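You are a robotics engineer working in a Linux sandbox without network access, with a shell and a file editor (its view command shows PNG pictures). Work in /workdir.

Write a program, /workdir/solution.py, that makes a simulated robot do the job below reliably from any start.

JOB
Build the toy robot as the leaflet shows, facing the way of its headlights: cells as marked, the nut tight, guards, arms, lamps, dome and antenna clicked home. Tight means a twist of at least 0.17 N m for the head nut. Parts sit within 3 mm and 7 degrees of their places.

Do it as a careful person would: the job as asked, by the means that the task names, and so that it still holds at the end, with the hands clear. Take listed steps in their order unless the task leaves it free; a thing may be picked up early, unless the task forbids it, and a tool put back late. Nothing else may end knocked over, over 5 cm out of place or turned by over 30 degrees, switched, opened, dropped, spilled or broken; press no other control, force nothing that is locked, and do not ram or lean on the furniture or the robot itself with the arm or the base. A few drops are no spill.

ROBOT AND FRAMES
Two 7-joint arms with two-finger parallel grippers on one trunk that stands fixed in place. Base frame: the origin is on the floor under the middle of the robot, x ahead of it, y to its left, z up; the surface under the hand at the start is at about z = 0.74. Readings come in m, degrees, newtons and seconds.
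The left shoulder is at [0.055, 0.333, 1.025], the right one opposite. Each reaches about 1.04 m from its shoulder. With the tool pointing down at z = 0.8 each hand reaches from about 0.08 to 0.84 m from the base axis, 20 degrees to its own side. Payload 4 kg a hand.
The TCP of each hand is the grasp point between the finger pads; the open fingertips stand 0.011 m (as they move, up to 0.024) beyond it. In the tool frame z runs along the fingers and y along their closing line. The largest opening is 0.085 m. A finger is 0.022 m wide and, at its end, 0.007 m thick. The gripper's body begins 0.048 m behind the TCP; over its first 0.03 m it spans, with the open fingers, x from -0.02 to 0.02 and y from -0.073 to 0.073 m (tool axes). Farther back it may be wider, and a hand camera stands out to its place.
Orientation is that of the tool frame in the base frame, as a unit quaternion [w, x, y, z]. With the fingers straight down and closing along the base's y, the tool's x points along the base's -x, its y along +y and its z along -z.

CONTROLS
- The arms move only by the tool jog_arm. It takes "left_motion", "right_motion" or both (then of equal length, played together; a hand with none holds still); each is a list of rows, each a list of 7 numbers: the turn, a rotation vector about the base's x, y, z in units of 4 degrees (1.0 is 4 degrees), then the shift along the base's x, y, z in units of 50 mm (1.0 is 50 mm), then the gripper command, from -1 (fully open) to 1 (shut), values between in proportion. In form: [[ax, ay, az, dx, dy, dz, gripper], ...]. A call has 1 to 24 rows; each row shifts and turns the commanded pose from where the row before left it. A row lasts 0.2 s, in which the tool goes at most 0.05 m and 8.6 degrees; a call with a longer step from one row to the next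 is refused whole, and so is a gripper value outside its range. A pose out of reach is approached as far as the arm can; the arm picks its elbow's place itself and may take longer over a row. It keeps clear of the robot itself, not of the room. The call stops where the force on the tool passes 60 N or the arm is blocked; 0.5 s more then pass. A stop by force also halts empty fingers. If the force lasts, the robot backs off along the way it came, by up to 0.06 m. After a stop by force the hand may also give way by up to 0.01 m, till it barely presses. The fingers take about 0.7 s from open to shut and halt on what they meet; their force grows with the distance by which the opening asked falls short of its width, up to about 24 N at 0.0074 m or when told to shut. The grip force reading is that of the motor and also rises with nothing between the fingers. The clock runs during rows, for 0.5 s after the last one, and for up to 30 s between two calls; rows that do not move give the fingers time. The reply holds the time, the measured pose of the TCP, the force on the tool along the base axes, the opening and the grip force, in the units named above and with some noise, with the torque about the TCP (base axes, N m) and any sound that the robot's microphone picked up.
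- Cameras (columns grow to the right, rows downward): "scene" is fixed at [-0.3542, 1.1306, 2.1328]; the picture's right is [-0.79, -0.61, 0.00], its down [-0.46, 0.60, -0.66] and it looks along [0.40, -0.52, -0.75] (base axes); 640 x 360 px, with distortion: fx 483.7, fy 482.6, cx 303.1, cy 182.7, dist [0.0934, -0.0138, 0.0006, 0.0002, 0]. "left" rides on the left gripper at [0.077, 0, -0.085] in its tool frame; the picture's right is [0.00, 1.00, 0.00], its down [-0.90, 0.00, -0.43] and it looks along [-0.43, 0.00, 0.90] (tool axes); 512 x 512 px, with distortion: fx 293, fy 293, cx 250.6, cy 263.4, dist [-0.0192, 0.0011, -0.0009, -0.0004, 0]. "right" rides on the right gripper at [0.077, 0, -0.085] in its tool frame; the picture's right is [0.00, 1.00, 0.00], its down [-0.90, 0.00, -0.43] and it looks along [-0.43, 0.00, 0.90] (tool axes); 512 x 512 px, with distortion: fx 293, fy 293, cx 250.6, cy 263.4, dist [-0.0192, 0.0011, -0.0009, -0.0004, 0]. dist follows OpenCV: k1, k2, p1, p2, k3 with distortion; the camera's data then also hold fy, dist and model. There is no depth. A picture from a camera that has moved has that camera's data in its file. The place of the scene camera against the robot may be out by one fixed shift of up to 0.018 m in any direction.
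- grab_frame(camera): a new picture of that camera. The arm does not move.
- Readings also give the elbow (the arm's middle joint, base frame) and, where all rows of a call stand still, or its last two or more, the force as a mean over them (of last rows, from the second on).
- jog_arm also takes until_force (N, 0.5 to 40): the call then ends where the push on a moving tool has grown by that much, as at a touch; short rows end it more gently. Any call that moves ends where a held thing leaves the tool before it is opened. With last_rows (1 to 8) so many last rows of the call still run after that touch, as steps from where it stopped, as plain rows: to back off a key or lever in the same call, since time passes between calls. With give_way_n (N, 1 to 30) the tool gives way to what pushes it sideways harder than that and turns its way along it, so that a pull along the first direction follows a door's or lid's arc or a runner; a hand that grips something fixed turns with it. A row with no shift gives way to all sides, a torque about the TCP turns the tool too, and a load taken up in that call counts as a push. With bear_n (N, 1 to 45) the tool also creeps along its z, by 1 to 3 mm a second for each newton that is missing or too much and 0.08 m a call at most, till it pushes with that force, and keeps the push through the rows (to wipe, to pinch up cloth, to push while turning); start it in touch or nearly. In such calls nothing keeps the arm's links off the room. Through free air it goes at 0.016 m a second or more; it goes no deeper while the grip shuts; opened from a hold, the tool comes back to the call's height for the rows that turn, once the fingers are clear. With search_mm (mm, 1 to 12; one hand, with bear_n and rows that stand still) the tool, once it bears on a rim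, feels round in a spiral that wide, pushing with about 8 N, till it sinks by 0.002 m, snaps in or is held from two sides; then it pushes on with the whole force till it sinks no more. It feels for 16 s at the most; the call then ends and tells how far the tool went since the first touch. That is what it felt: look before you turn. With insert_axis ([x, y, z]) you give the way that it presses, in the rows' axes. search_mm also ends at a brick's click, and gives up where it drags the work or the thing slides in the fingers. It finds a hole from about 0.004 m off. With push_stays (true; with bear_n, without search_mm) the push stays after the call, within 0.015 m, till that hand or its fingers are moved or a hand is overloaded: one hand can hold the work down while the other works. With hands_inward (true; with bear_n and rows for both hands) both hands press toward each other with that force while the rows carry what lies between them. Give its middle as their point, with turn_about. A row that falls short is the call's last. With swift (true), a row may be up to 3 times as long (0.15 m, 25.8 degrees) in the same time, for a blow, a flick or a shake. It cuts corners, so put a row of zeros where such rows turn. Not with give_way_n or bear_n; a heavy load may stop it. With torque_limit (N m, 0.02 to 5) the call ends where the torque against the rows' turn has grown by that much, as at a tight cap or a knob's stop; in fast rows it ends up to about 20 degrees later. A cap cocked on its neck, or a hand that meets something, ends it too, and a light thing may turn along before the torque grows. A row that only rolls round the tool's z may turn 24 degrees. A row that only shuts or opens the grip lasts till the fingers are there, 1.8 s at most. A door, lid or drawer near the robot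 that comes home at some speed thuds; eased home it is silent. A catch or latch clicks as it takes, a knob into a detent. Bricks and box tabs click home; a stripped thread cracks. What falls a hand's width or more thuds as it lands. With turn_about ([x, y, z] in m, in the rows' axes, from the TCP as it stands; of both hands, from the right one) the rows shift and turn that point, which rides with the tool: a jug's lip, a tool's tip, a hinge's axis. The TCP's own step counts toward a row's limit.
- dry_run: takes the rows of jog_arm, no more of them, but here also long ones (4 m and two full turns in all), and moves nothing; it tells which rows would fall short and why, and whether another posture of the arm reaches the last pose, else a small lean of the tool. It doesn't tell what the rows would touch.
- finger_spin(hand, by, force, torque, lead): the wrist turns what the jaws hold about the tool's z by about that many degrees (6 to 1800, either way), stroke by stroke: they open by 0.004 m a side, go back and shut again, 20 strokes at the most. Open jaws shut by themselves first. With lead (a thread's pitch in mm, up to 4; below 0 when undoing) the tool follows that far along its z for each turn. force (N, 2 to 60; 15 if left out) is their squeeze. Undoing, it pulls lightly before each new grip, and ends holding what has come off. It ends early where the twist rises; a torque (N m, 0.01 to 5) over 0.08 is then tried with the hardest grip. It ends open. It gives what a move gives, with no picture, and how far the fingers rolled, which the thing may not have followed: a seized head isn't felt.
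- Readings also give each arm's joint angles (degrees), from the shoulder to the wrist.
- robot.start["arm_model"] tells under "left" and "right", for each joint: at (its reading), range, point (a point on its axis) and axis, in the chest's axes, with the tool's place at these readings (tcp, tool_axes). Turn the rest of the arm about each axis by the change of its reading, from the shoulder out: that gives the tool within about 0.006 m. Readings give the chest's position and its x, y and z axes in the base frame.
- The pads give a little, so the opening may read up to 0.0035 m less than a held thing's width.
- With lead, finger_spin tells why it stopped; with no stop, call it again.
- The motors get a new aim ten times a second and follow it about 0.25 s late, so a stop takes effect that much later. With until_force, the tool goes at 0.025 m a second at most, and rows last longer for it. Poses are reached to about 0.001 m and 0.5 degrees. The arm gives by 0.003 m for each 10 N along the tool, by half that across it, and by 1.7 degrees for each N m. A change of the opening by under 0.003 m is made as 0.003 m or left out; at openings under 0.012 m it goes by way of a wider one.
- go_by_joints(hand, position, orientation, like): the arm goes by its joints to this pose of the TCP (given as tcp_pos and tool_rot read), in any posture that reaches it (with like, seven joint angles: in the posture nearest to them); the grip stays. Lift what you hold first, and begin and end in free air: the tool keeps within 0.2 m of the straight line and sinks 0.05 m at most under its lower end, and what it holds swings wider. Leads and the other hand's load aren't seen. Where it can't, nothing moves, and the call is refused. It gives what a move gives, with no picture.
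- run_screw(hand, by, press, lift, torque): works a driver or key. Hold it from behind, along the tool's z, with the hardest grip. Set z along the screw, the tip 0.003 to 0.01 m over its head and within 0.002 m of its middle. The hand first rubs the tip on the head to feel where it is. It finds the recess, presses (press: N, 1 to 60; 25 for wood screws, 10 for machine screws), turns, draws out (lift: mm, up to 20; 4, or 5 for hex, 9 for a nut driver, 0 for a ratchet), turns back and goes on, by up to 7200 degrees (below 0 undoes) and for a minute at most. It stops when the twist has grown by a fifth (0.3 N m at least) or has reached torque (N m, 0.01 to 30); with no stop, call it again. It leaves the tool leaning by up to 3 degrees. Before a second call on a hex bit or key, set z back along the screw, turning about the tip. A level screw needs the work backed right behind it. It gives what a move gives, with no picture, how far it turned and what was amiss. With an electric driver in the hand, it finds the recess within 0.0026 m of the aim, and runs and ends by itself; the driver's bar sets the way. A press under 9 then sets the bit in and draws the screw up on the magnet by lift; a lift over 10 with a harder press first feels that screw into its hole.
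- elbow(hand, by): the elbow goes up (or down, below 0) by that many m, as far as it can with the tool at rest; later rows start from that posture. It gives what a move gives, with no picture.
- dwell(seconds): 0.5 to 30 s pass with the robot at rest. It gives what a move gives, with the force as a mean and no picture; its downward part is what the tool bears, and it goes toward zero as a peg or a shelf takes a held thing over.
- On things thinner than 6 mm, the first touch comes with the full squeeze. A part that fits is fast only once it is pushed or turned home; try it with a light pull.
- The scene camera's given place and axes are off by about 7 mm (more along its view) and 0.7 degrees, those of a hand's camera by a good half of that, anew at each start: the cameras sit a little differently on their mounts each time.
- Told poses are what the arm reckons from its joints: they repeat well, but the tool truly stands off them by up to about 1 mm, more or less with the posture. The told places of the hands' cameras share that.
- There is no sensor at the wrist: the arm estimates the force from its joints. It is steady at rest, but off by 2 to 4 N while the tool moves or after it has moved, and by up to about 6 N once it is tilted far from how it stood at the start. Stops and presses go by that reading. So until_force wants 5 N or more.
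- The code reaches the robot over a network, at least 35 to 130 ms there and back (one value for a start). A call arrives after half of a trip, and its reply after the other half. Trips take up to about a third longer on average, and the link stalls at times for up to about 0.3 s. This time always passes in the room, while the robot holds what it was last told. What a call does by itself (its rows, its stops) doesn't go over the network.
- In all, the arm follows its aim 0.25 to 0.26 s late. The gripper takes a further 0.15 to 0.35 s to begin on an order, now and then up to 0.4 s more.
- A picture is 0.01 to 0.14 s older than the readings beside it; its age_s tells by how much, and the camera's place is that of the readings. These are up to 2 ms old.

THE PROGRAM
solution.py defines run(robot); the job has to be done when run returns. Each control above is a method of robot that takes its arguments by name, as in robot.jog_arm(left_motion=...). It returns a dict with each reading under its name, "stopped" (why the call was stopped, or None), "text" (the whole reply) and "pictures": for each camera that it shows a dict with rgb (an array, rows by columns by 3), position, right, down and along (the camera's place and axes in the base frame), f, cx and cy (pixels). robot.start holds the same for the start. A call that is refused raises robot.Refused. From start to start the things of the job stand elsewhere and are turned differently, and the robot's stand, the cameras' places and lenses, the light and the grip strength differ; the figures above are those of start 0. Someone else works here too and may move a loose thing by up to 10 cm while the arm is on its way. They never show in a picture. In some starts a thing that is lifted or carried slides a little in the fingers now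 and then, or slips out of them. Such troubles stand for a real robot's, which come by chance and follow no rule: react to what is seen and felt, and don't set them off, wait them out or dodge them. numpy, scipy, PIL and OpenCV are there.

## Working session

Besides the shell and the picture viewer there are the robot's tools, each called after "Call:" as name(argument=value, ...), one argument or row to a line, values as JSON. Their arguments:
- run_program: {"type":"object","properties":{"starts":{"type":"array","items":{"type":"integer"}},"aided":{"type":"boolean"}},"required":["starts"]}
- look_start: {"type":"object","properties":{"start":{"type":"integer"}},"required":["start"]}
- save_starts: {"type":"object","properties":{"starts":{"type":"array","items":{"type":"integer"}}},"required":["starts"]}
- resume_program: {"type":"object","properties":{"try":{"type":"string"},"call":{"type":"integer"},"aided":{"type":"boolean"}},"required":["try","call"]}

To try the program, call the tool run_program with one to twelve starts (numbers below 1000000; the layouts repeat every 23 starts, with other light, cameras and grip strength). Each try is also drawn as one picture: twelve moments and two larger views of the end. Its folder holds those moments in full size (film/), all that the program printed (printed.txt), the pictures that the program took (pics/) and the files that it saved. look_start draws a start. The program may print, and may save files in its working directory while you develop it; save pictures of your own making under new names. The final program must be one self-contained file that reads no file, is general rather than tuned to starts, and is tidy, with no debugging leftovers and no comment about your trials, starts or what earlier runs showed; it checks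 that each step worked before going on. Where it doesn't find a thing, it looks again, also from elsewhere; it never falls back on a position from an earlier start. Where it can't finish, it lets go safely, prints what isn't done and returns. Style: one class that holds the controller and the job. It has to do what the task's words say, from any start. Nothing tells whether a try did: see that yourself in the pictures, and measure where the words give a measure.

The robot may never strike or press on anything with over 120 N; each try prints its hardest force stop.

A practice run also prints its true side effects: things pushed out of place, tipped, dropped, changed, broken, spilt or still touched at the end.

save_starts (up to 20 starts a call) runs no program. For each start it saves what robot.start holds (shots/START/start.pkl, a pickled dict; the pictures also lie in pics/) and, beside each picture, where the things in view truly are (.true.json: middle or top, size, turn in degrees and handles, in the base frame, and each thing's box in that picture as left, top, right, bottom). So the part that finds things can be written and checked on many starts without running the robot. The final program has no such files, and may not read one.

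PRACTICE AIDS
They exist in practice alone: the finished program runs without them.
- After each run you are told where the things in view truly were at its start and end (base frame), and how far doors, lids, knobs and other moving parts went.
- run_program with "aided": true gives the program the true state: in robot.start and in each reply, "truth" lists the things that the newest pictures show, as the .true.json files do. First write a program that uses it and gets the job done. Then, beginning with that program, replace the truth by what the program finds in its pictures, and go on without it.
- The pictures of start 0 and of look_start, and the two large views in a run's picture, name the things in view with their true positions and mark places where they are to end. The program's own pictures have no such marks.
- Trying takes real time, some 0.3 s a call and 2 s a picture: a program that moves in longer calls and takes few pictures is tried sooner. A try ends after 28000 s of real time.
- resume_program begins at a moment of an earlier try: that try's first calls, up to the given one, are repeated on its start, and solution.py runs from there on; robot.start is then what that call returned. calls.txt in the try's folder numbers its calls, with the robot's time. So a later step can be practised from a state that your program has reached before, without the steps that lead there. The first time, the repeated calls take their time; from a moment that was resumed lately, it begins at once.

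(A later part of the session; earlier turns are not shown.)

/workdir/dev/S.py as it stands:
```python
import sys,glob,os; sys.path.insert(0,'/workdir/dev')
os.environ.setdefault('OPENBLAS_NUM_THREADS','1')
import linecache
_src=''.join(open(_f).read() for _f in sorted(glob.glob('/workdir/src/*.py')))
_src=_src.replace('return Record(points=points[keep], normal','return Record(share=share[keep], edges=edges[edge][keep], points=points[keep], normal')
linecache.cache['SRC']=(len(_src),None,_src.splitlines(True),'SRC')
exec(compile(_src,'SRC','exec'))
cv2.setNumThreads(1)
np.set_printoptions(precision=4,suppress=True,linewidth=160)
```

```bash
cd /workdir/src; wc -l *; cat i_room.py
```

```text
   111 a_head.py
    98 b_kin.py
   123 c_mesh.py
   182 d_shapes.py
   106 e_render.py
    97 f_colour.py
   149 g_fit.py
   342 h_find.py
   463 i_room.py
   746 j_job.py
  2417 total


# ---------------------------------------------------------------- room for the arms

RELIEF_STEP, RELIEF_LOW, RELIEF_SIZE = 1.5 * MM, np.array([-0.05, -0.8]), (760, 1150)
MARGINS = ((1.5, 0.8), (4.5, 1.8), (9.0, 2.5), (18.0, 6.0))
FINGER_FINES, BODY_FINES = (np.inf, 0.7, 0.2, 0.0), (np.inf, np.inf, 0.8, 0.3)
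PARKS = {"left": pose((0.40, 0.57, 1.09), downward(-150)), "right": pose((0.44, -0.30, 1.09), downward(180))}
VIAS = np.array([pose((x, y, z), downward(180)) for x in (0.3, 0.42, 0.56) for y in np.arange(-0.25, 0.56, 0.16) for z in (0.96, 1.1)])


def relief_cells(points):
    cells = ((points[..., :2] - RELIEF_LOW.astype(np.float32)) / RELIEF_STEP + 0.5).astype(np.int32)
    return np.ravel_multi_index((cells[..., 0], cells[..., 1]), RELIEF_SIZE, mode="clip")


def room_round(mat, bodies, joints, **rules):
    """The height of all that stands about, once for each margin (sideways, upwards) of the hand and once for the
    arm's links, and the places of the two arms. The rules are the floor under which a hand doesn't travel, the spots
    that are barred to a hand, and whether a hand is laden, and so has to keep away from the bench's edge."""
    heights = np.full(RELIEF_SIZE, TABLE_TOP, np.float32)
    pixels = lambda corners: np.int32((moved(mat, np.c_[corners, np.zeros(4)])[:, 1::-1] - RELIEF_LOW[::-1]) / RELIEF_STEP + 0.5)
    wall = oblong(1.5, 0.5) - (0, 0.5 - BENCH[0, 1])
    cv2.fillConvexPoly(heights, pixels(oblong(*MAT_HALF) * MM), MAT_TOP)
    cv2.fillConvexPoly(heights, pixels(wall), 2.0)
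    points = np.concatenate([moved(T, shape.cloud) for shape, T in bodies])
    np.maximum.at(heights.reshape(-1), relief_cells(points), points[:, 2].astype(np.float32))
    disc = lambda radius: cv2.getStructuringElement(cv2.MORPH_ELLIPSE, (2 * round(radius * MM / RELIEF_STEP) + 1,) * 2)
    links = cv2.fillConvexPoly(cv2.dilate(heights, np.ones_like(disc(55))) + 0.055, pixels(wall + (0, 0.11)), 2.0)
    return Record(layers=[cv2.dilate(heights, disc(sideways)) + upwards * MM for sideways, upwards in MARGINS], links=links,
                  mat=mat, arms={hand: skeleton(hand, joints[hand])[0] for hand in HANDS}, **rules)


def strain(room, hand, joints):
    """How awkward postures are; infinite where the arm may not go."""
    points = skeleton(hand, np.nan_to_num(joints))
    spare = np.minimum(joints - JOINT_LOW, JOINT_HIGH - joints) - (0, 0, 0, 3, 0, 4, 0)
    allowed = (spare.min(1) > 2) & (points[:, 4, 1] < 0.62) & (points[:, 4, 2] > 1.12) & (points[:, 7, 0] > 0.17)
    allowed &= np.all(points[:, 2:7, 2] > room.links.take(relief_cells(points[:, 2:7])), axis=1)
    allowed &= cdist(points.reshape(-1, 3), room.arms[OTHER[hand]]).reshape(len(points), -1).min(1) > 0.16
    cramped = np.sum(np.maximum(1 - spare / (30, 30, 30, 20, 30, 18, 40), 0) ** 2, axis=1)
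    wrist = 3 * np.maximum(1 - np.abs(joints[:, 5]) / 30, 0) ** 2 + 2 * np.maximum(1 - spare[:, 5] / 9, 0) ** 2
    return np.where(allowed, cramped + wrist, np.inf)


def reach_cost(room, hand, tools):
    return strain(room, hand, postures(hand, tools))


def hand_boxes(narrow, wide):
    """Boxes (x, y, z ranges in mm, the side of +y) that hold the fingers, and the rest, between two openings."""
    near, far, tip = narrow / MM / 2, wide / MM / 2, finger_tip(narrow) / MM
    fingers = [((-11, 11), (near, far + 6.7), (tip - 37.5, tip)), ((-9, 9), (far + 6, far + 13), (tip - 38, tip - 6))]
    body = [((-19, 19), (near, far + 18), (tip - 60, tip - 38)), ((-14, 14), (far + 18, far + 31), (-60, tip - 44)),
            ((-20, 20), (0, 40), (-98, -48)), ((-14, 14), (40, max(62, far + 31)), (-95, -57)),
            ((-37, 37), (0, 30), (-180, -95)), ((-55, -37), (0, 15), (-120, -79)), ((37, 97), (0, 15), (-115, -80)),
            ((0, 80), (0, 47), (-158, -135)), ((-44, 44), (0, 44), (-350, -180))]
    return np.array(fingers), np.array(body)


def box_points(boxes, spacings):
    """Points all over the boxes and their mirror images."""
    points = []
    for box, spacing in zip(boxes, spacings):
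        grid = np.stack(np.meshgrid(*[np.linspace(*ends, int(np.ptp(ends) / spacing) + 2) for ends in box]), -1).reshape(-1, 3)
        points.append(grid[np.any((grid[..., None] == box) & (box != 0), axis=(1, 2))])
    points = np.concatenate(points)
    return np.float32(np.r_[points, points * (1, -1, 1)] * MM)


@functools.cache
def hand_probes(narrow, wide):
    """Point sets of the hand with their fines; the first sets are few, to refuse most poses quickly."""
    fingers, body = hand_boxes(narrow, wide)
    fingers, body = box_points(fingers, (6, 8)), box_points(body, (13, 14, 14, 14, 16, 14, 14, 18, 32))
    return [(fingers[::7], FINGER_FINES[:1]), (body[::11], BODY_FINES[:2]), (fingers, FINGER_FINES), (body, BODY_FINES)]


def hand_points(*widths):
    """Points of the hand for the openings that span the given ones."""
    return np.concatenate([points for points, _ in hand_probes(round(min(widths), 3), round(max(widths), 3))[2:]])


def crowding(room, probes, tools):
    """The fines for tool poses that come near to something; infinite where they touch it."""
    cost = np.zeros(len(tools))
    for points, fines in probes:
        alive = np.flatnonzero(np.isfinite(cost))
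        for chunk in np.array_split(alive, 1 + len(alive) * len(points) // 200000):
            world = moved(np.float32(tools[chunk]), points)
            cells = relief_cells(world)
            for heights, fine in zip(room.layers, fines):
                cost[chunk] += np.where(np.any(world[..., 2] < heights.take(cells), axis=1), fine, 0)
    return cost


def unobstructed(room, points, tools):
    """Whether points that ride with the tool keep a wide margin at each of its poses, and stay over the floor."""
    world = moved(np.float32(tools), np.float32(points))
    return np.all(world[..., 2] > np.maximum(room.layers[-1].take(relief_cells(world)), room.floor) + 6 * MM, axis=1)


def brink(room, places):
    """The fines for carrying something to places near the bench's edge."""
    return room.laden * np.maximum(1.5 - 12 * inland(room.mat, places), 0)


def exits(room, hand, tool, points, widest):
    """Poses in the open that lie in a straight line from a tool pose, with their costs; the cheapest first. Upwards
    and backwards the tool may right itself, and brush what it is beside already; no line meets anything else."""
    righting, shares = offset(aligning(tool[:3, 2], -UP), np.eye(4))[3:], np.linspace(0, 1, 25)
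    ways = [np.r_[0.24 * direction, part * righting] for direction in (UP, -tool[:3, 2]) for part in (0, 1, 2)]
    ways += [np.r_[0.24 * slope(yaw, descent), 0, 0, 0] for yaw in range(0, 360, 45) for descent in (-55, -15)]
    options = []
    for k, way in enumerate(ways):
        line = np.array([nudged(tool, share * way) for share in shares])
        fines, reach = crowding(room, [(points, (4, 0.4, 0.05))], line), reach_cost(room, hand, line)
        meets = np.cumsum(fines >= 4) > np.cumsum(np.cumprod(fines >= 4) * ((shares == 0) | (k < 6)))
        cost = np.cumsum(fines + 0.03 + 0.3 * np.isinf(reach)) + 0.2 * (k > 0) + np.where(shares > 0, reach, min(reach[0], 2))
        cost += brink(room, line[:, :3, 3])
        free = np.flatnonzero(unobstructed(room, widest, line) & np.isfinite(cost) & ~meets & (shares >= 0.16 * (k > 0)))
        options += [(cost[i], line[i]) for i in free[:1 if k else None:5]]
    return sorted(options, key=lambda option: option[0])[:8]


def route(room, hand, joints, start, goal, loads):
    """Legs of tool poses: out into the open, across, and in to the goal; None if there is no way. The loads are
    the points that ride with the tool on these three stretches."""
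    outs, backs = exits(room, hand, start, *loads[:2]), exits(room, hand, goal, loads[2], loads[1])
    if not outs or not backs:
        return None
    vias = postures(hand, VIAS)
    vias[:, 6] = (joints[6] + postures(hand, goal)[0, 6]) / 2
    vias = vias[np.isfinite(strain(room, hand, vias))]
    nodes = np.nan_to_num(np.r_[[follow(hand, joints, between(start, tool, 0.03))[-1] for _, tool in outs],
                                postures(hand, [tool for _, tool in backs]), vias[unobstructed(room, loads[1], forward(hand, vias)[0])]])
    places = forward(hand, nodes)[0][:, :3, 3]
    weights = cdist(places, places) + cdist(nodes, nodes, "chebyshev") / 300 + 0.2 + 0.5 * brink(room, places)
    tolls = np.add.outer([cost for cost, _ in outs], [cost for cost, _ in backs])

    @functools.cache
    def leg(first, last):
        tools = sweep(hand, nodes[first], nodes[last])
        if unobstructed(room, loads[1][::2], tools).all():
            track = follow(hand, nodes[first], tools)
            if np.isfinite(strain(room, hand, track)[min(4, len(track) - 1):]).all() and np.abs(track[-1] - nodes[last]).max() < 100:
                return list(tools)
        weights[first, last] = np.inf
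        return None

    for _ in range(400):
        lengths, before = dijkstra(weights, indices=range(len(outs)), return_predecessors=True)
        totals = lengths[:, len(outs):len(outs) + len(backs)] + tolls
        if np.isinf(totals.min()):
            break
        out, back = np.unravel_index(np.argmin(totals), totals.shape)
        chain = [len(outs) + back]
        while chain[0] != out:
            chain.insert(0, before[out, chain[0]])
        legs = [leg(first, last) for first, last in zip(chain, chain[1:])]
        if all(legs):
            return [between(start, outs[out][1], 0.014), *legs, between(backs[back][1], goal, 0.012)]
    return None


def hidden(room, tools, points):
    """Whether something stands between points and the camera at tool poses."""
    lines = points[..., None, :] + np.linspace(0.1, 0.9, 17)[:, None] * ((tools @ MOUNT)[..., :3, 3] - points)[..., None, :]
    return np.any(lines[..., 2] < room.layers[0].take(relief_cells(lines)), axis=-1)


def viewpoints(room, hand, point, distance, directions):
    """Tool poses that show a point from a distance, and what they cost; best when seen along one of the directions."""
    tools = downward(*np.reshape(np.meshgrid(np.arange(0, 360, 15), (0, 12, 24, 36)), (2, -1)))
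    sights = (tools @ turn(1, 8) @ MOUNT)[:, :3, 2]
    tools[:, :3, 3] = point - distance * sights - tools[:, :3, :3] @ MOUNT[:3, 3]
    astray = angle(sights[:, None], np.reshape(directions, (-1, 3))).min(1)
    return tools, np.where(unobstructed(room, hand_points(0.085), tools), reach_cost(room, hand, tools) + (astray / 20) ** 2, np.inf)


# ---------------------------------------------------------------- ways to hold a part

def pinch(axis, width, spans, cost=0.0, middle=0.0):
    """Pads that close along an axis on a patch, given by its ranges (mm) along the two other axes."""
    ranges = [*spans[:axis], (middle, middle), *spans[axis:]]
    patch = np.stack(np.meshgrid(*[np.linspace(*ends, int(np.ptp(ends) / 2) + 1) for ends in ranges]), -1).reshape(-1, 3)
    frame = shift(patch.mean(0) * MM) @ (turn(2, 90), np.eye(4), turn(0, 90))[axis]
    return Record(frame=frame, width=width * MM, patch=moved(inverse(frame), patch * MM), cost=cost)


def rolled(grip, degrees, width, cost):
    """A pinch turned about the part's x axis."""
    return Record(frame=grip.frame @ turn(0, degrees), width=width * MM, patch=grip.patch, cost=cost)


ROUGH = 1.5  # the cost of a pinch that is only good for moving a part on the mat
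BELLOWS, WAIST = pinch(1, 16.9, ((13, 52), (10.6, 10.6))), pinch(1, 23, ((-26, 26), (6.5, 6.5)))
LAMP = [pinch(1, 14.4, ((0, 0), (0, 12))), pinch(2, 19.3, ((-4, 4), (-4, 4)), ROUGH, 9.65)]
PINCHES = {
    "guard": [pinch(1, 23, ((-26, 26), (0, 13))), pinch(2, 13, ((-24, 24), (-11, 11)), ROUGH, 6.5),
              rolled(WAIST, -20, 25.9, ROUGH), rolled(WAIST, 20, 25.9, ROUGH)],
    "cell": [pinch(2, 50, ((-9, 9), (-9, 9))), pinch(1, 25.6, ((0, 0), (-23, 23)), ROUGH)],
    "cover": [pinch(0, 66, ((-38, 38), (0, 21))), pinch(2, 34, ((-14, 14), (-14, 14)), ROUGH, 17)],
    "waist ring": [pinch(1, 45.5, ((0, 0), (0, 18))), pinch(2, 17.8, ((-16, 16), (-16, 16)), ROUGH, 8.9)],
    "torso": [pinch(0, 46, ((-34, 34), (51, 68))), pinch(2, 68, ((-22, 22), (-36, 36)), ROUGH, 34)],
    "backpack": [pinch(1, 36, ((-6, 6), (0, 50))), pinch(0, 29, ((-14, 14), (0, 50)), ROUGH, 4.5)],
    "panel": [pinch(1, 52, ((-2, 2), (38, 54))), pinch(1, 52, ((-2, 2), (4, 22)), ROUGH)],
    "neck ring": [pinch(1, 33.4, ((0, 0), (0, 12))), pinch(2, 12, ((-12, 12), (-12, 12)), ROUGH, 6)],
    "head": [pinch(0, 46, ((-22, 22), (0, 38))), pinch(2, 43.8, ((-12, 12), (-12, 12)), ROUGH, 21.9)],
    "nut": [pinch(1, 24.6, ((0, 0), (4, 17))), pinch(2, 17.3, ((-6, 6), (-6, 6)), ROUGH, 8.65)],
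    "arm": [BELLOWS, pinch(1, 17.8, ((54, 73), (1, 10)), 1.9)] + [rolled(BELLOWS, a, 16.9, 1.2) for a in (-90, -68, -45, -22, 22, 45, 68)],
    "claw": [pinch(1, 18, ((-9, 6), (0, 12))), pinch(1, 32, ((22, 22), (0, 12)), ROUGH), pinch(2, 12, ((-9, 30), (-9, 9)), ROUGH, 6),
             pinch(0, 45.3, ((-2, 2), (0, 12)), ROUGH, 13.65)],
    "antenna": [pinch(1, 13.5, ((0, 0), (12, 28))), pinch(1, 10, ((0, 0), (85, 89)), 0.8)],
    "dome": [pinch(1, 41.6, ((0, 0), (0, 21)))],
    "green lamp": LAMP, "red lamp": LAMP}


def openings(width):
    """A roomy and a tight opening of the fingers round a part."""
    return min(width + 11 * MM, 0.085), max(width + 5.5 * MM, 13 * MM)


@functools.cache
def holds(name, index):
    """Tool poses in a part's frame for one of its pinches, and their costs."""
    grip, shape = PINCHES[name][index], SHAPES[name]
    tip = finger_tip(grip.width)
    fingers, body = hand_boxes(grip.width + 0.6 * MM, grip.width + 2 * MM)
    boxes = np.r_[fingers + [(-1.5, 1.5), (0, 0), (0, 1.5)], body[:7] + [(-4, 4), (-3, 4), (-4, 4)]] * MM
    cloud = shape.cloud[::1 + len(shape.cloud) // 1200]
    tools, costs = [], []
    pitches, flips = range(0, 360, 9), (0, 180)
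    if KINDS[name].spins == ROUND:
        pitches, flips = ((0, 7.5), flips) if abs(grip.frame[2, 1]) > 0.5 else (pitches, (0,))
    for pitch, flip in itertools.product(pitches, flips):
        spun = turn(1, pitch) @ turn(2, flip)
        patch = moved(spun.T, grip.patch)[:, ::2]
        step = max(2 * MM, np.ptp(patch[:, 0]) / 14)
        across = step * np.arange(np.ceil((patch[:, 0].min() - 6 * MM) / step), (patch[:, 0].max() + 6 * MM) / step)
        deep = np.arange(patch[:, 1].min() + 3.2 * MM, min(patch[:, 1].max() + 5 * MM, patch[:, 1].min() + 45 * MM), 1.5 * MM)
        tips = np.stack(np.meshgrid(across, deep), -1).reshape(-1, 2)
        inside = np.abs(patch - tips[:, None] + (0, 18.75 * MM))
        cover = np.clip(np.min((11 * MM, 18.75 * MM) - inside, axis=2) / (3.5 * MM), 0, 1)
        size = cover.sum(1) * (2 if np.ptp(grip.patch, axis=0)[::2].min() < 5 * MM else 0.3)
        tips, cover, size = tips[size > 3], cover[size > 3], size[size > 3]
        centre = cover @ patch / cover.sum(1, keepdims=True)
        lever = np.linalg.norm(centre - moved(inverse(grip.frame @ spun), shape.middle)[::2], axis=1)
        cost = grip.cost + 8 / size + lever / (40 * MM) + (np.abs(centre[:, 0] - tips[:, 0]) / (9 * MM)) ** 2
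        if name == "arm":
            cost += 2 * (inverse(grip.frame @ spun)[0, 3] < tips[:, 0])  # the fingers would hide its socket
        if name == "panel":
            cost += spun[0, 0] < -0.3  # the camera would see only its back
        local = moved(inverse(grip.frame @ spun), cloud)
        places = np.c_[tips[:, 0], np.zeros(len(tips)), tips[:, 1] - tip]
        for box in boxes:
            points = local[(np.abs(local[:, 1]) > box[1, 0]) & (np.abs(local[:, 1]) < box[1, 1])]
            x, z = (points[:, k] - places[:, k:k + 1] for k in (0, 2))
            cost[np.any((x > box[0, 0]) & (x < box[0, 1]) & (z > box[2, 0]) & (z < box[2, 1]), axis=1)] = np.inf
        tools += [grip.frame @ spun @ shift(place) for place in places[cost < 4.5]]
        costs += list(cost[cost < 4.5])
    return np.reshape(tools, (-1, 4, 4)), np.array(costs)


def alike(kind, T):
    """The poses in which a part looks as it does at T; a round one has one with a level y axis."""
    spins = kind.spins
    start = np.degrees(np.arctan2(T[2, 1], T[2, 0])) if spins == ROUND and abs(T[2, 2]) < 0.998 else 0
    return T @ turn(2, start + np.arange(spins) * 360 / spins)


def nearest_alike(kind, T, reference):
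    """Of the poses in which a part looks as it does at T, the one nearest to a reference."""
    roll, pitch = heading(inverse(T) @ reference), 360 / kind.spins
    return T @ turn(2, roll if kind.spins == ROUND else pitch * round(roll / pitch))


def backed_off(tool, distance):
    """The tool moved along the direction nearest to up in which open fingers slide off what they held."""
    along = UP - 0.15 * tool[:3, 2] * (abs(tool[2, 1]) > 0.7)
    return shift(distance * unit(along - tool[:3, 1] * (along @ tool[:3, 1]))) @ tool


def lean_cost(up_in_tool):
    lean = np.degrees(np.arccos(np.clip(-up_in_tool, -1, 1)))
    return np.where(lean < 93, 0.35 * np.minimum(lean / 30, (lean / 30) ** 2), np.inf)


def station_costs(room, tools, width, opening, rise):
    """For each hand, the cost of standing at each tool pose and of coming down to it from a height."""
    flat = tools.reshape(-1, 4, 4)
    cost = lean_cost(flat[:, 2, 2])
    alive = np.flatnonzero(np.isfinite(cost))
    cost[alive] += crowding(room, hand_probes(width, opening), flat[alive])
    alive = np.flatnonzero(np.isfinite(cost))
    costs = np.full((len(HANDS), len(flat)), np.inf)
    for k, hand in enumerate(HANDS if len(alive) else ()):
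        costs[k, alive] = cost[alive] + sum(reach_cost(room, hand, shift(up * UP) @ flat[alive]) for up in (0, rise))
    for hand, spot in room.barred:
        costs[HANDS.index(hand)] += 2 * (np.linalg.norm(flat[:, :2, 3] - spot, axis=1) < 0.08)
    return costs.reshape((len(HANDS),) + tools.shape[:-2])


def best_move(part, room, T, goals, fines, rise, exact=None, hands=HANDS):
    """The cheapest way to take a part at T and leave it at one of the goals, which have fines. Holds like those
    that have failed on it cost more. An exact move needs a sure pinch, and one along its axis for the nut; an
    inexact one leaves the sure pinch free."""
    def costs_at(tools, width, rise):
        costs = station_costs(room, tools, width, openings(width)[1], rise)
        costs[[hand not in hands for hand in HANDS]] = np.inf
        for hand, failed in part.shunned:
            costs[HANDS.index(hand)] += np.exp(-np.sum((tools[..., :3, :3] - failed[:3, :3]) ** 2, axis=(2, 3)) / 0.3)
        return costs

    kind, starts, best = part.kind, alike(part.kind, T), Record(cost=np.inf)
    for index, grip in enumerate(PINCHES[kind.name]):
        if exact == (grip.cost == ROUGH):
            continue
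        tools, costs = holds(kind.name, index)
        bound = costs + sum(lean_cost((tools[:, :3, 2] @ places[:, 2, :3].T).min(1)) for places in (starts, goals))
        if exact and kind.name == "nut":
            bound[(tools[:, 2, 2] > -0.999) | (np.abs(tools[:, 0, 3]) > 0.1 * MM)] = np.inf
        for batch in np.array_split(np.argsort(bound), 1 + len(bound) * len(goals) // 1500):
            batch = batch[bound[batch] < min(best.cost - 0.25, 99)]
            ends = goals @ tools[batch, None]
            put = costs_at(ends, grip.width, rise) + fines - fines.min()
            if exact is None:  # a part that falls from between slanting fingers rolls off the lower one
                put[:, (np.abs(ends[..., 2, 1]) > 0.45) & (goals[:, 2] @ np.r_[kind.shape.middle, 1] > MAT_TOP + 16 * MM)] = np.inf
            if exact and kind.name == "antenna":
                put += 1.5 * hidden(room, ends, goals[:, :3, 3] + rise * UP)
            batch, put = batch[np.isfinite(put).any((0, 2))], put[:, np.isfinite(put).any((0, 2))]
            get = costs_at(starts @ tools[batch, None], grip.width, 0.06)
            total = costs[batch] + get.min(2) + put.min(2)
            if total.min(initial=np.inf) < best.cost:
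                k, g = np.unravel_index(np.argmin(total), total.shape)
                best = Record(cost=total[k, g], hand=HANDS[k], width=grip.width, hold=tools[batch[g]],
                              start=starts[np.argmin(get[k, g])], goal=np.argmin(put[k, g]))
    best.cost += fines.min()
    if np.isfinite(best.cost):
        best.goal, (roomy, tight) = goals[best.goal], openings(best.width)
        crowds = [crowding(room, hand_probes(best.width, w), (best.start @ best.hold)[None])[0] for w in (roomy, tight)]
        best.opening = roomy if crowds[0] <= crowds[1] + 0.3 else tight
    return best


def meetings(taker):
    """The poses in which the panel is held out to a hand, which can't take it from the top while it lies flat."""
    return shift(0.5, 0.03, 1.02) @ turn(1, -25) @ turn(2, 90 * SIDE[taker]) @ turn(1, 45) @ turn(2, np.array([0, 180]))


def free_spot(room):
    """A roomy place on the mat that both hands reach well."""
    on_mat = cv2.distanceTransform(np.uint8(np.abs(room.layers[0] - MAT_TOP) < 3 * MM), cv2.DIST_L2, 3)[::4, ::4] * RELIEF_STEP
    space = cv2.distanceTransform(np.uint8(room.layers[0] < MAT_TOP + 3 * MM), cv2.DIST_L2, 3)[::4, ::4] * RELIEF_STEP
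    xy = RELIEF_LOW + RELIEF_STEP * np.moveaxis(np.indices(RELIEF_SIZE)[:, ::4, ::4], 0, -1)
    merit = 3 * np.minimum(on_mat, 0.05) + np.minimum(space, 0.11) - 0.15 * np.linalg.norm(xy - (0.42, 0.05), axis=-1)
    return np.r_[xy[np.unravel_index(np.argmax(merit), merit.shape)], MAT_TOP]


def tippings(shape, side):
    """Sets of turns from which a part falls back onto a side: none at first, then short falls, then long ones."""
    height = lambda axis, degrees: np.max((shape.middle - shape.corners) @ (side @ turn(axis, degrees))[2, :3])
    yield [np.eye(4)]
    for far, degrees in itertools.product((False, True), range(18, 55, 9)):
        tips = [turn(axis, a) for axis in (0, 1) for a in (-degrees, degrees)
                if height(axis, a + 9 * np.sign(a)) > height(axis, a + 7 * np.sign(a)) and far == (height(axis, a) > height(0, 0) + 14 * MM)]
        if tips:
            yield tips


def landings(kind, sides, spot, price):
    """Sets of poses in which a part may be let go to rest on one of the sides at a spot, and their fines, which
    include the price of that rest."""
    for side in sides:
        if kind.name in HOMES and np.ptp(kind.shape.corners @ side[2, :3]) > 0.02:
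            continue
        count = 1 if kind.spins == ROUND and abs(side[2, 2]) > 0.5 else 6
        rests = [standing(kind.shape, turn(2, 360 * k / count) @ side, spot) for k in range(count)]
        rests = [(rest, fine) for rest, fine in zip(rests, map(price, rests)) if np.isfinite(fine)]
        for tips in tippings(kind.shape, side) if rests else ():
            options = [(shift(drop * UP) @ standing(kind.shape, variant @ tip, spot), fine + drop / (6 * MM))
                       for rest, fine in rests for variant in (alike(kind, rest)[::2] if kind.spins == ROUND else [rest])
                       for tip in tips for drop in (0, 3 * MM, 7 * MM)]
            yield tuple(map(np.array, zip(*options)))


def side_of(T):
    """The side on which a part at T lies."""
    return min(SIDES, key=lambda side: angle(side[2, :3], T[2, :3]))


def best_stopover(part, room, spot, upright, direct, onward):
    """The cheapest way to set a part down on its upright side at a spot, from where the onward cost is less than the
    direct one; if it can't be stood so, it is brought a step nearer to that."""
    kind, side = part.kind, side_of(part.T)
    choices = [landings(kind, [upright], spot, lambda rest: cost if (cost := onward(rest)) < direct - 1.5 else np.inf)]
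    if side is not upright and np.isinf(direct):
        sides = SIDES[1:2] if kind.spins == ROUND else SIDES[1:5] if side is SIDES[5] else [side] + SIDES[1:5]
        choices.append(landings(kind, sides, spot, lambda rest: min(onward(rest), 8)))
    for goals, fines in itertools.chain(*choices):
        move = best_move(part, room, part.T, goals, fines, 0.06)
        if np.isfinite(move.cost):
            return move
    return Record(cost=np.inf)


def best_press(room, top):
    """The hand and the tool pose in which the shut fingers press best on the origin of a level frame, with their
    tip or with one of its long edges."""
    leans, slides = np.reshape(np.meshgrid((0, -15, 15, -28, 28, -36, 36, -45, 45), (0, -4, 4, -8, 8, -11, 11)), (2, -1))
    contacts = [turn(0, lean) @ shift(slide * MM, -6 * MM * np.sign(lean), -finger_tip(0)) for lean, slide in zip(leans, slides)]
    tools = top @ downward(np.arange(0, 360, 15))[:, None] @ contacts
    costs = station_costs(room, shift(5 * MM * UP) @ tools, 0.0, 0.0, 0.04) + np.abs(leans) / 40 + (slides / 10) ** 2
    k, *best = np.unravel_index(np.argmin(costs), costs.shape)
    return Record(cost=costs.min(), hand=HANDS[k], tool=tools[tuple(best)])


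def way_out(room, mat, points):
    """The short level shift that takes the points of a hemmed-in part best away from what stands round it."""
    ways = [way for way in np.c_[circle(14 * MM, 12), np.zeros(12)] if inland(mat, points.mean(0) + 1.6 * way) > 0]
    rises = lambda way: [heights.take(relief_cells(points + way)) - points[:, 2].min() - 6.5 * MM for heights in room.layers]
    return min(ways, key=lambda way: np.clip(rises(way), 0, 0.01).sum())


# ---------------------------------------------------------------- the leaflet's steps

def fitting(label, name, parent, place, depth, proud=2.5, click=0, slide=0, drop=0, gate=(0, 0), tip=0):
    """A part's seat on its parent, how deep it goes in and how proud of the seat it may stop (mm); at what height to
    press for its click, or if it sticks as it slides; how far it may fall into the seat; from where it must come."""
    swings = name == "arm"
    return Record(label=label, kind=KINDS[name], parent=parent, seat=shift(np.multiply(place, MM)) @ turn(1, tip),
                  depth=depth * MM, proud=proud * MM, click=click > 0, top=(click + slide) * MM,
                  drops=np.unique(np.linspace(0, drop, 4)) * MM, gate=np.r_[gate, 0] * MM, swings=swings,
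                  hover=(depth + 18 + np.hypot(*gate) + 25 * swings) * MM)


STEPS = [
    fitting("left guard", "guard", "base", (0, 57, 40), 8, 4, click=13),
    fitting("right guard", "guard", "base", (0, -57, 40), 8, 4, click=13),
    fitting("right cell", "cell", "base", (0, -23, 41), 12, drop=6, tip=90),
    fitting("left cell", "cell", "base", (0, 23, 41), 12, drop=6, tip=-90),
    fitting("cover", "cover", "base", (0, 0, 40), 178),
    fitting("waist ring", "waist ring", "base", (0, 0, 74), 144),
    fitting("torso", "torso", "base", (0, 0, 92), 126, drop=9),
    fitting("backpack", "backpack", "torso", (-42.5, 0, 12.5), 38, slide=50, gate=(-5, 0)),
    fitting("panel", "panel", "torso", (25.5, 0, 12), 38, slide=54.3, drop=24, gate=(5, 0)),
    fitting("neck ring", "neck ring", "base", (0, 0, 160), 58),
    fitting("head", "head", "base", (0, 0, 172), 46),
    fitting("nut", "nut", "head", (0, 0, 38), 8, 9),
    fitting("left arm", "arm", "torso", (0, 52, 44), 14, 8, click=22, gate=(0, 10)),
    fitting("right arm", "arm", "torso", (0, -52, 44), 14, 8, click=22, gate=(0, -10)),
    fitting("left claw", "claw", "left arm", (64.2, 0, 10), 13),
    fitting("right claw", "claw", "right arm", (64.2, 0, 10), 13),
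    fitting("green lamp", "green lamp", "head", (0, 37, 23.2), 8, 4.5, click=19.3),
    fitting("red lamp", "red lamp", "head", (0, -37, 23.2), 8, 4.5, click=19.3),
    fitting("dome", "dome", "head", (0, 0, 38), 18, 5, click=34),
    fitting("antenna", "antenna", "backpack", (0, 0, 37), 11.5, 5, click=93)]


def seats(step, parent):
    """The poses in which a part may be let go at its step, and their fines."""
    return (np.concatenate([shift(drop * UP) @ alike(step.kind, parent @ step.seat) for drop in step.drops]),
            np.repeat(step.drops, step.kind.spins) / (12 * MM))
```

```bash
cd /workdir/dev; cat q21.py; echo ------; cat q22.py; echo -----; cat st.py
```

```text
from st import *
import sys
def setup(run,n):
    B=state(run,n)
    for h in HANDS:
        T=forward(h,B.joints(h))[0][0]; B.state[h+'_tcp_pos']=T[:3,3]; B.state[h+'_tool_rot']=np.roll(Rotation.from_matrix(T[:3,:3]).as_quat(),1)
        B.state[h+'_grip_width']=B.held.width if B.held and B.held.hand==h else .085
        B.misreadings[h]=[np.zeros(3)]; B.biases[h]=np.zeros(3)
    return B
def explain(B,hand,goal,opening=0.085):
    holding=B.held and B.held.hand==hand
    widths = B.width(hand), B.width(hand) if holding else opening
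    loads = [hand_points(widths[0]), hand_points(*widths), hand_points(widths[1])]
    if holding: loads = [np.r_[points, moved(inverse(B.held.hold), B.held.kind.shape.cloud[::7])] for points in loads]
    room=B.room(B.held,parked=False); start=B.tool(hand)
    print('joints',B.joints(hand),'posture',postures(hand,start),'start',start[:3,3],'goal',goal[:3,3],postures(hand,goal))
    print('other',B.joints(OTHER[hand]))
    for nm,e in (('outs',exits(room,hand,start,*loads[:2])),('backs',exits(room,hand,goal,loads[2],loads[1]))):
        print(nm); [print('   %.2f'%c,t[:3,3],postures(hand,t)[0].round()) for c,t in e]
    t=time.time(); r=route(room,hand,B.joints(hand),start,goal,loads); print('route',r and [len(l) for l in r],'%.1fs'%(time.time()-t))
    return room,loads
if __name__=='__main__':
    for run,n,j in (('024_start217',716,[-15.92,67.07,0,87.73,-41.43,90.65,162.77]),('024_start221',181,[14.29,60.7,0,62.75,-6.8,101.08,-8.24]),('024_start223',182,[22.42,62.07,0.,59.84,-5.18,102.82,-6.24])):
        B=setup(run,n); explain(B,'left',forward('left',np.array(j))[0][0])
    B=setup('024_start213',698); explain(B,'right',forward('right',np.array([63.41,30.15,0,113.31,13.4,31.56,117.89]))[0][0],0.025)
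------
from q21 import *
import collections
def why(room,hand,joints):
    points = skeleton(hand, np.nan_to_num(joints))
    spare = np.minimum(joints - JOINT_LOW, JOINT_HIGH - joints) - (0, 0, 0, 3, 0, 4, 0)
    r=[]
    if np.isnan(joints).any(): r.append('nan')
    if (spare.min(1)<=2).any(): r.append('limit%d'%(np.nanargmin(spare)%7+1))
    if (points[:,4,1]>=.62).any(): r.append('elbowy')
    if (points[:,4,2]<=1.12).any(): r.append('elbowz')
    if (points[:,7,0]<=.17).any(): r.append('wristx')
    if not np.all(points[:, 2:7, 2] > room.links.take(relief_cells(points[:, 2:7]))): r.append('links')
    if (cdist(points.reshape(-1, 3), room.arms[OTHER[hand]]).min()<=.16): r.append('other')
    return r
def legs(B,hand,goal,opening=.085):
    room,loads=explain(B,hand,goal,opening); start=B.tool(hand); joints=B.joints(hand)
    outs, backs = exits(room, hand, start, *loads[:2]), exits(room, hand, goal, loads[2], loads[1])
    vias = postures(hand, VIAS); vias[:, 6] = (joints[6] + postures(hand, goal)[0, 6]) / 2
    vias = vias[np.isfinite(strain(room, hand, vias))]; vias=vias[unobstructed(room, loads[1], forward(hand, vias)[0])]
    O=[follow(hand, joints, between(start, tool, 0.03))[-1] for _, tool in outs]; Bk=postures(hand, [tool for _, tool in backs])
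    def leg(a,b):
        tools=sweep(hand,a,b)
        if not unobstructed(room, loads[1][::2], tools).all(): return 'hit'
        track=follow(hand,a,tools); w=why(room,hand,track[min(4,len(track)-1):])
        return ','.join(w) or ('far' if np.abs(track[-1]-b).max()>=100 else 'ok')
    print('vias',len(vias))
    for nm,X,Y in (('out-back',O,Bk),('out-via',O,vias),('via-back',vias,Bk),('via-via',vias,vias)):
        print(nm,collections.Counter(leg(a,b) for a in X for b in Y if a is not b and np.abs(a-b).max()>0))
    ok=[forward(hand,v)[0][0,:3,3].round(2).tolist() for v in vias if any(leg(a,v)=='ok' for a in O)]; print('from outs',ok)
    ok=[forward(hand,v)[0][0,:3,3].round(2).tolist() for v in vias if any(leg(v,b)=='ok' for b in Bk)]; print('to backs',ok)
if __name__=='__main__':
    B=setup('024_start217',716); legs(B,'left',forward('left',np.array([-15.92,67.07,0,87.73,-41.43,90.65,162.77]))[0][0])
    B=setup('024_start213',698); legs(B,'right',forward('right',np.array([63.41,30.15,0,113.31,13.4,31.56,117.89]))[0][0],0.025)
    for run,n,j in (('024_start221',181,[14.29,60.7,0,62.75,-6.8,101.08,-8.24]),('024_start223',182,[22.42,62.07,0.,59.84,-5.18,102.82,-6.24])):
        B=setup(run,n); tool=forward('left',np.array(j))[0][0]; room,loads=explain(B,'left',tool); print(tool[:3,:3],B.toy['base'].T[:3,3])
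        righting, shares = offset(aligning(tool[:3, 2], -UP), np.eye(4))[3:], np.linspace(0, 1, 25)
        ways = [np.r_[0.24 * direction, part * righting] for direction in (UP, -tool[:3, 2]) for part in (0, 1, 2)]
        ways += [np.r_[0.24 * slope(yaw, descent), 0, 0, 0] for yaw in range(0, 360, 45) for descent in (-55, -15)]
        for k,way in enumerate(ways):
            line = np.array([nudged(tool, share * way) for share in shares])
            fines, reach = crowding(room, [(loads[0], (4, 0.4, 0.05))], line), reach_cost(room, 'left', line)
            print(k,''.join('X' if f>=4 else '.' for f in fines),''.join('X' if np.isinf(f) else '.' for f in reach),''.join('.' if f else 'X' for f in unobstructed(room,loads[1],line)))
-----
# load a saved state for offline planning
from S import *
import pickle,glob,time,resource,cProfile,pstats
rss=lambda:resource.getrusage(0).ru_maxrss/1024
class Unpick(pickle.Unpickler):
    def persistent_load(self, i): return KINDS[i[1:]] if i[0] == 'K' else {'L': LEAFLET, 'S': STANDS, 'F': LEAFLET_FOOT, 'V': None}[i]
def state(run,n):
    f=glob.glob(f'/workdir/runs/{run}/state_{n:04d}.pkl')[0]; d=Unpick(open(f,'rb')).load()
    B=ToyBuilder(Record(start={},Refused=KeyError)); vars(B).update(d)
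    for h in HANDS:
        B.state[h+'_joint angles']=d['joints0'][h]
    for p in B.parts: p.views=[]
    B.located=True
    return B
def step(l): return [s for s in STEPS if s.label==l][0]
def desc(m):
    if not np.isfinite(m.cost): return 'inf'
    a,b=m.start@m.hold,m.goal@m.hold
    return '%.1f%s %d/%d w%.0f'%(m.cost,m.hand[0],angle(a[:3,2],-UP),angle(b[:3,2],-UP),m.width*1000)
```

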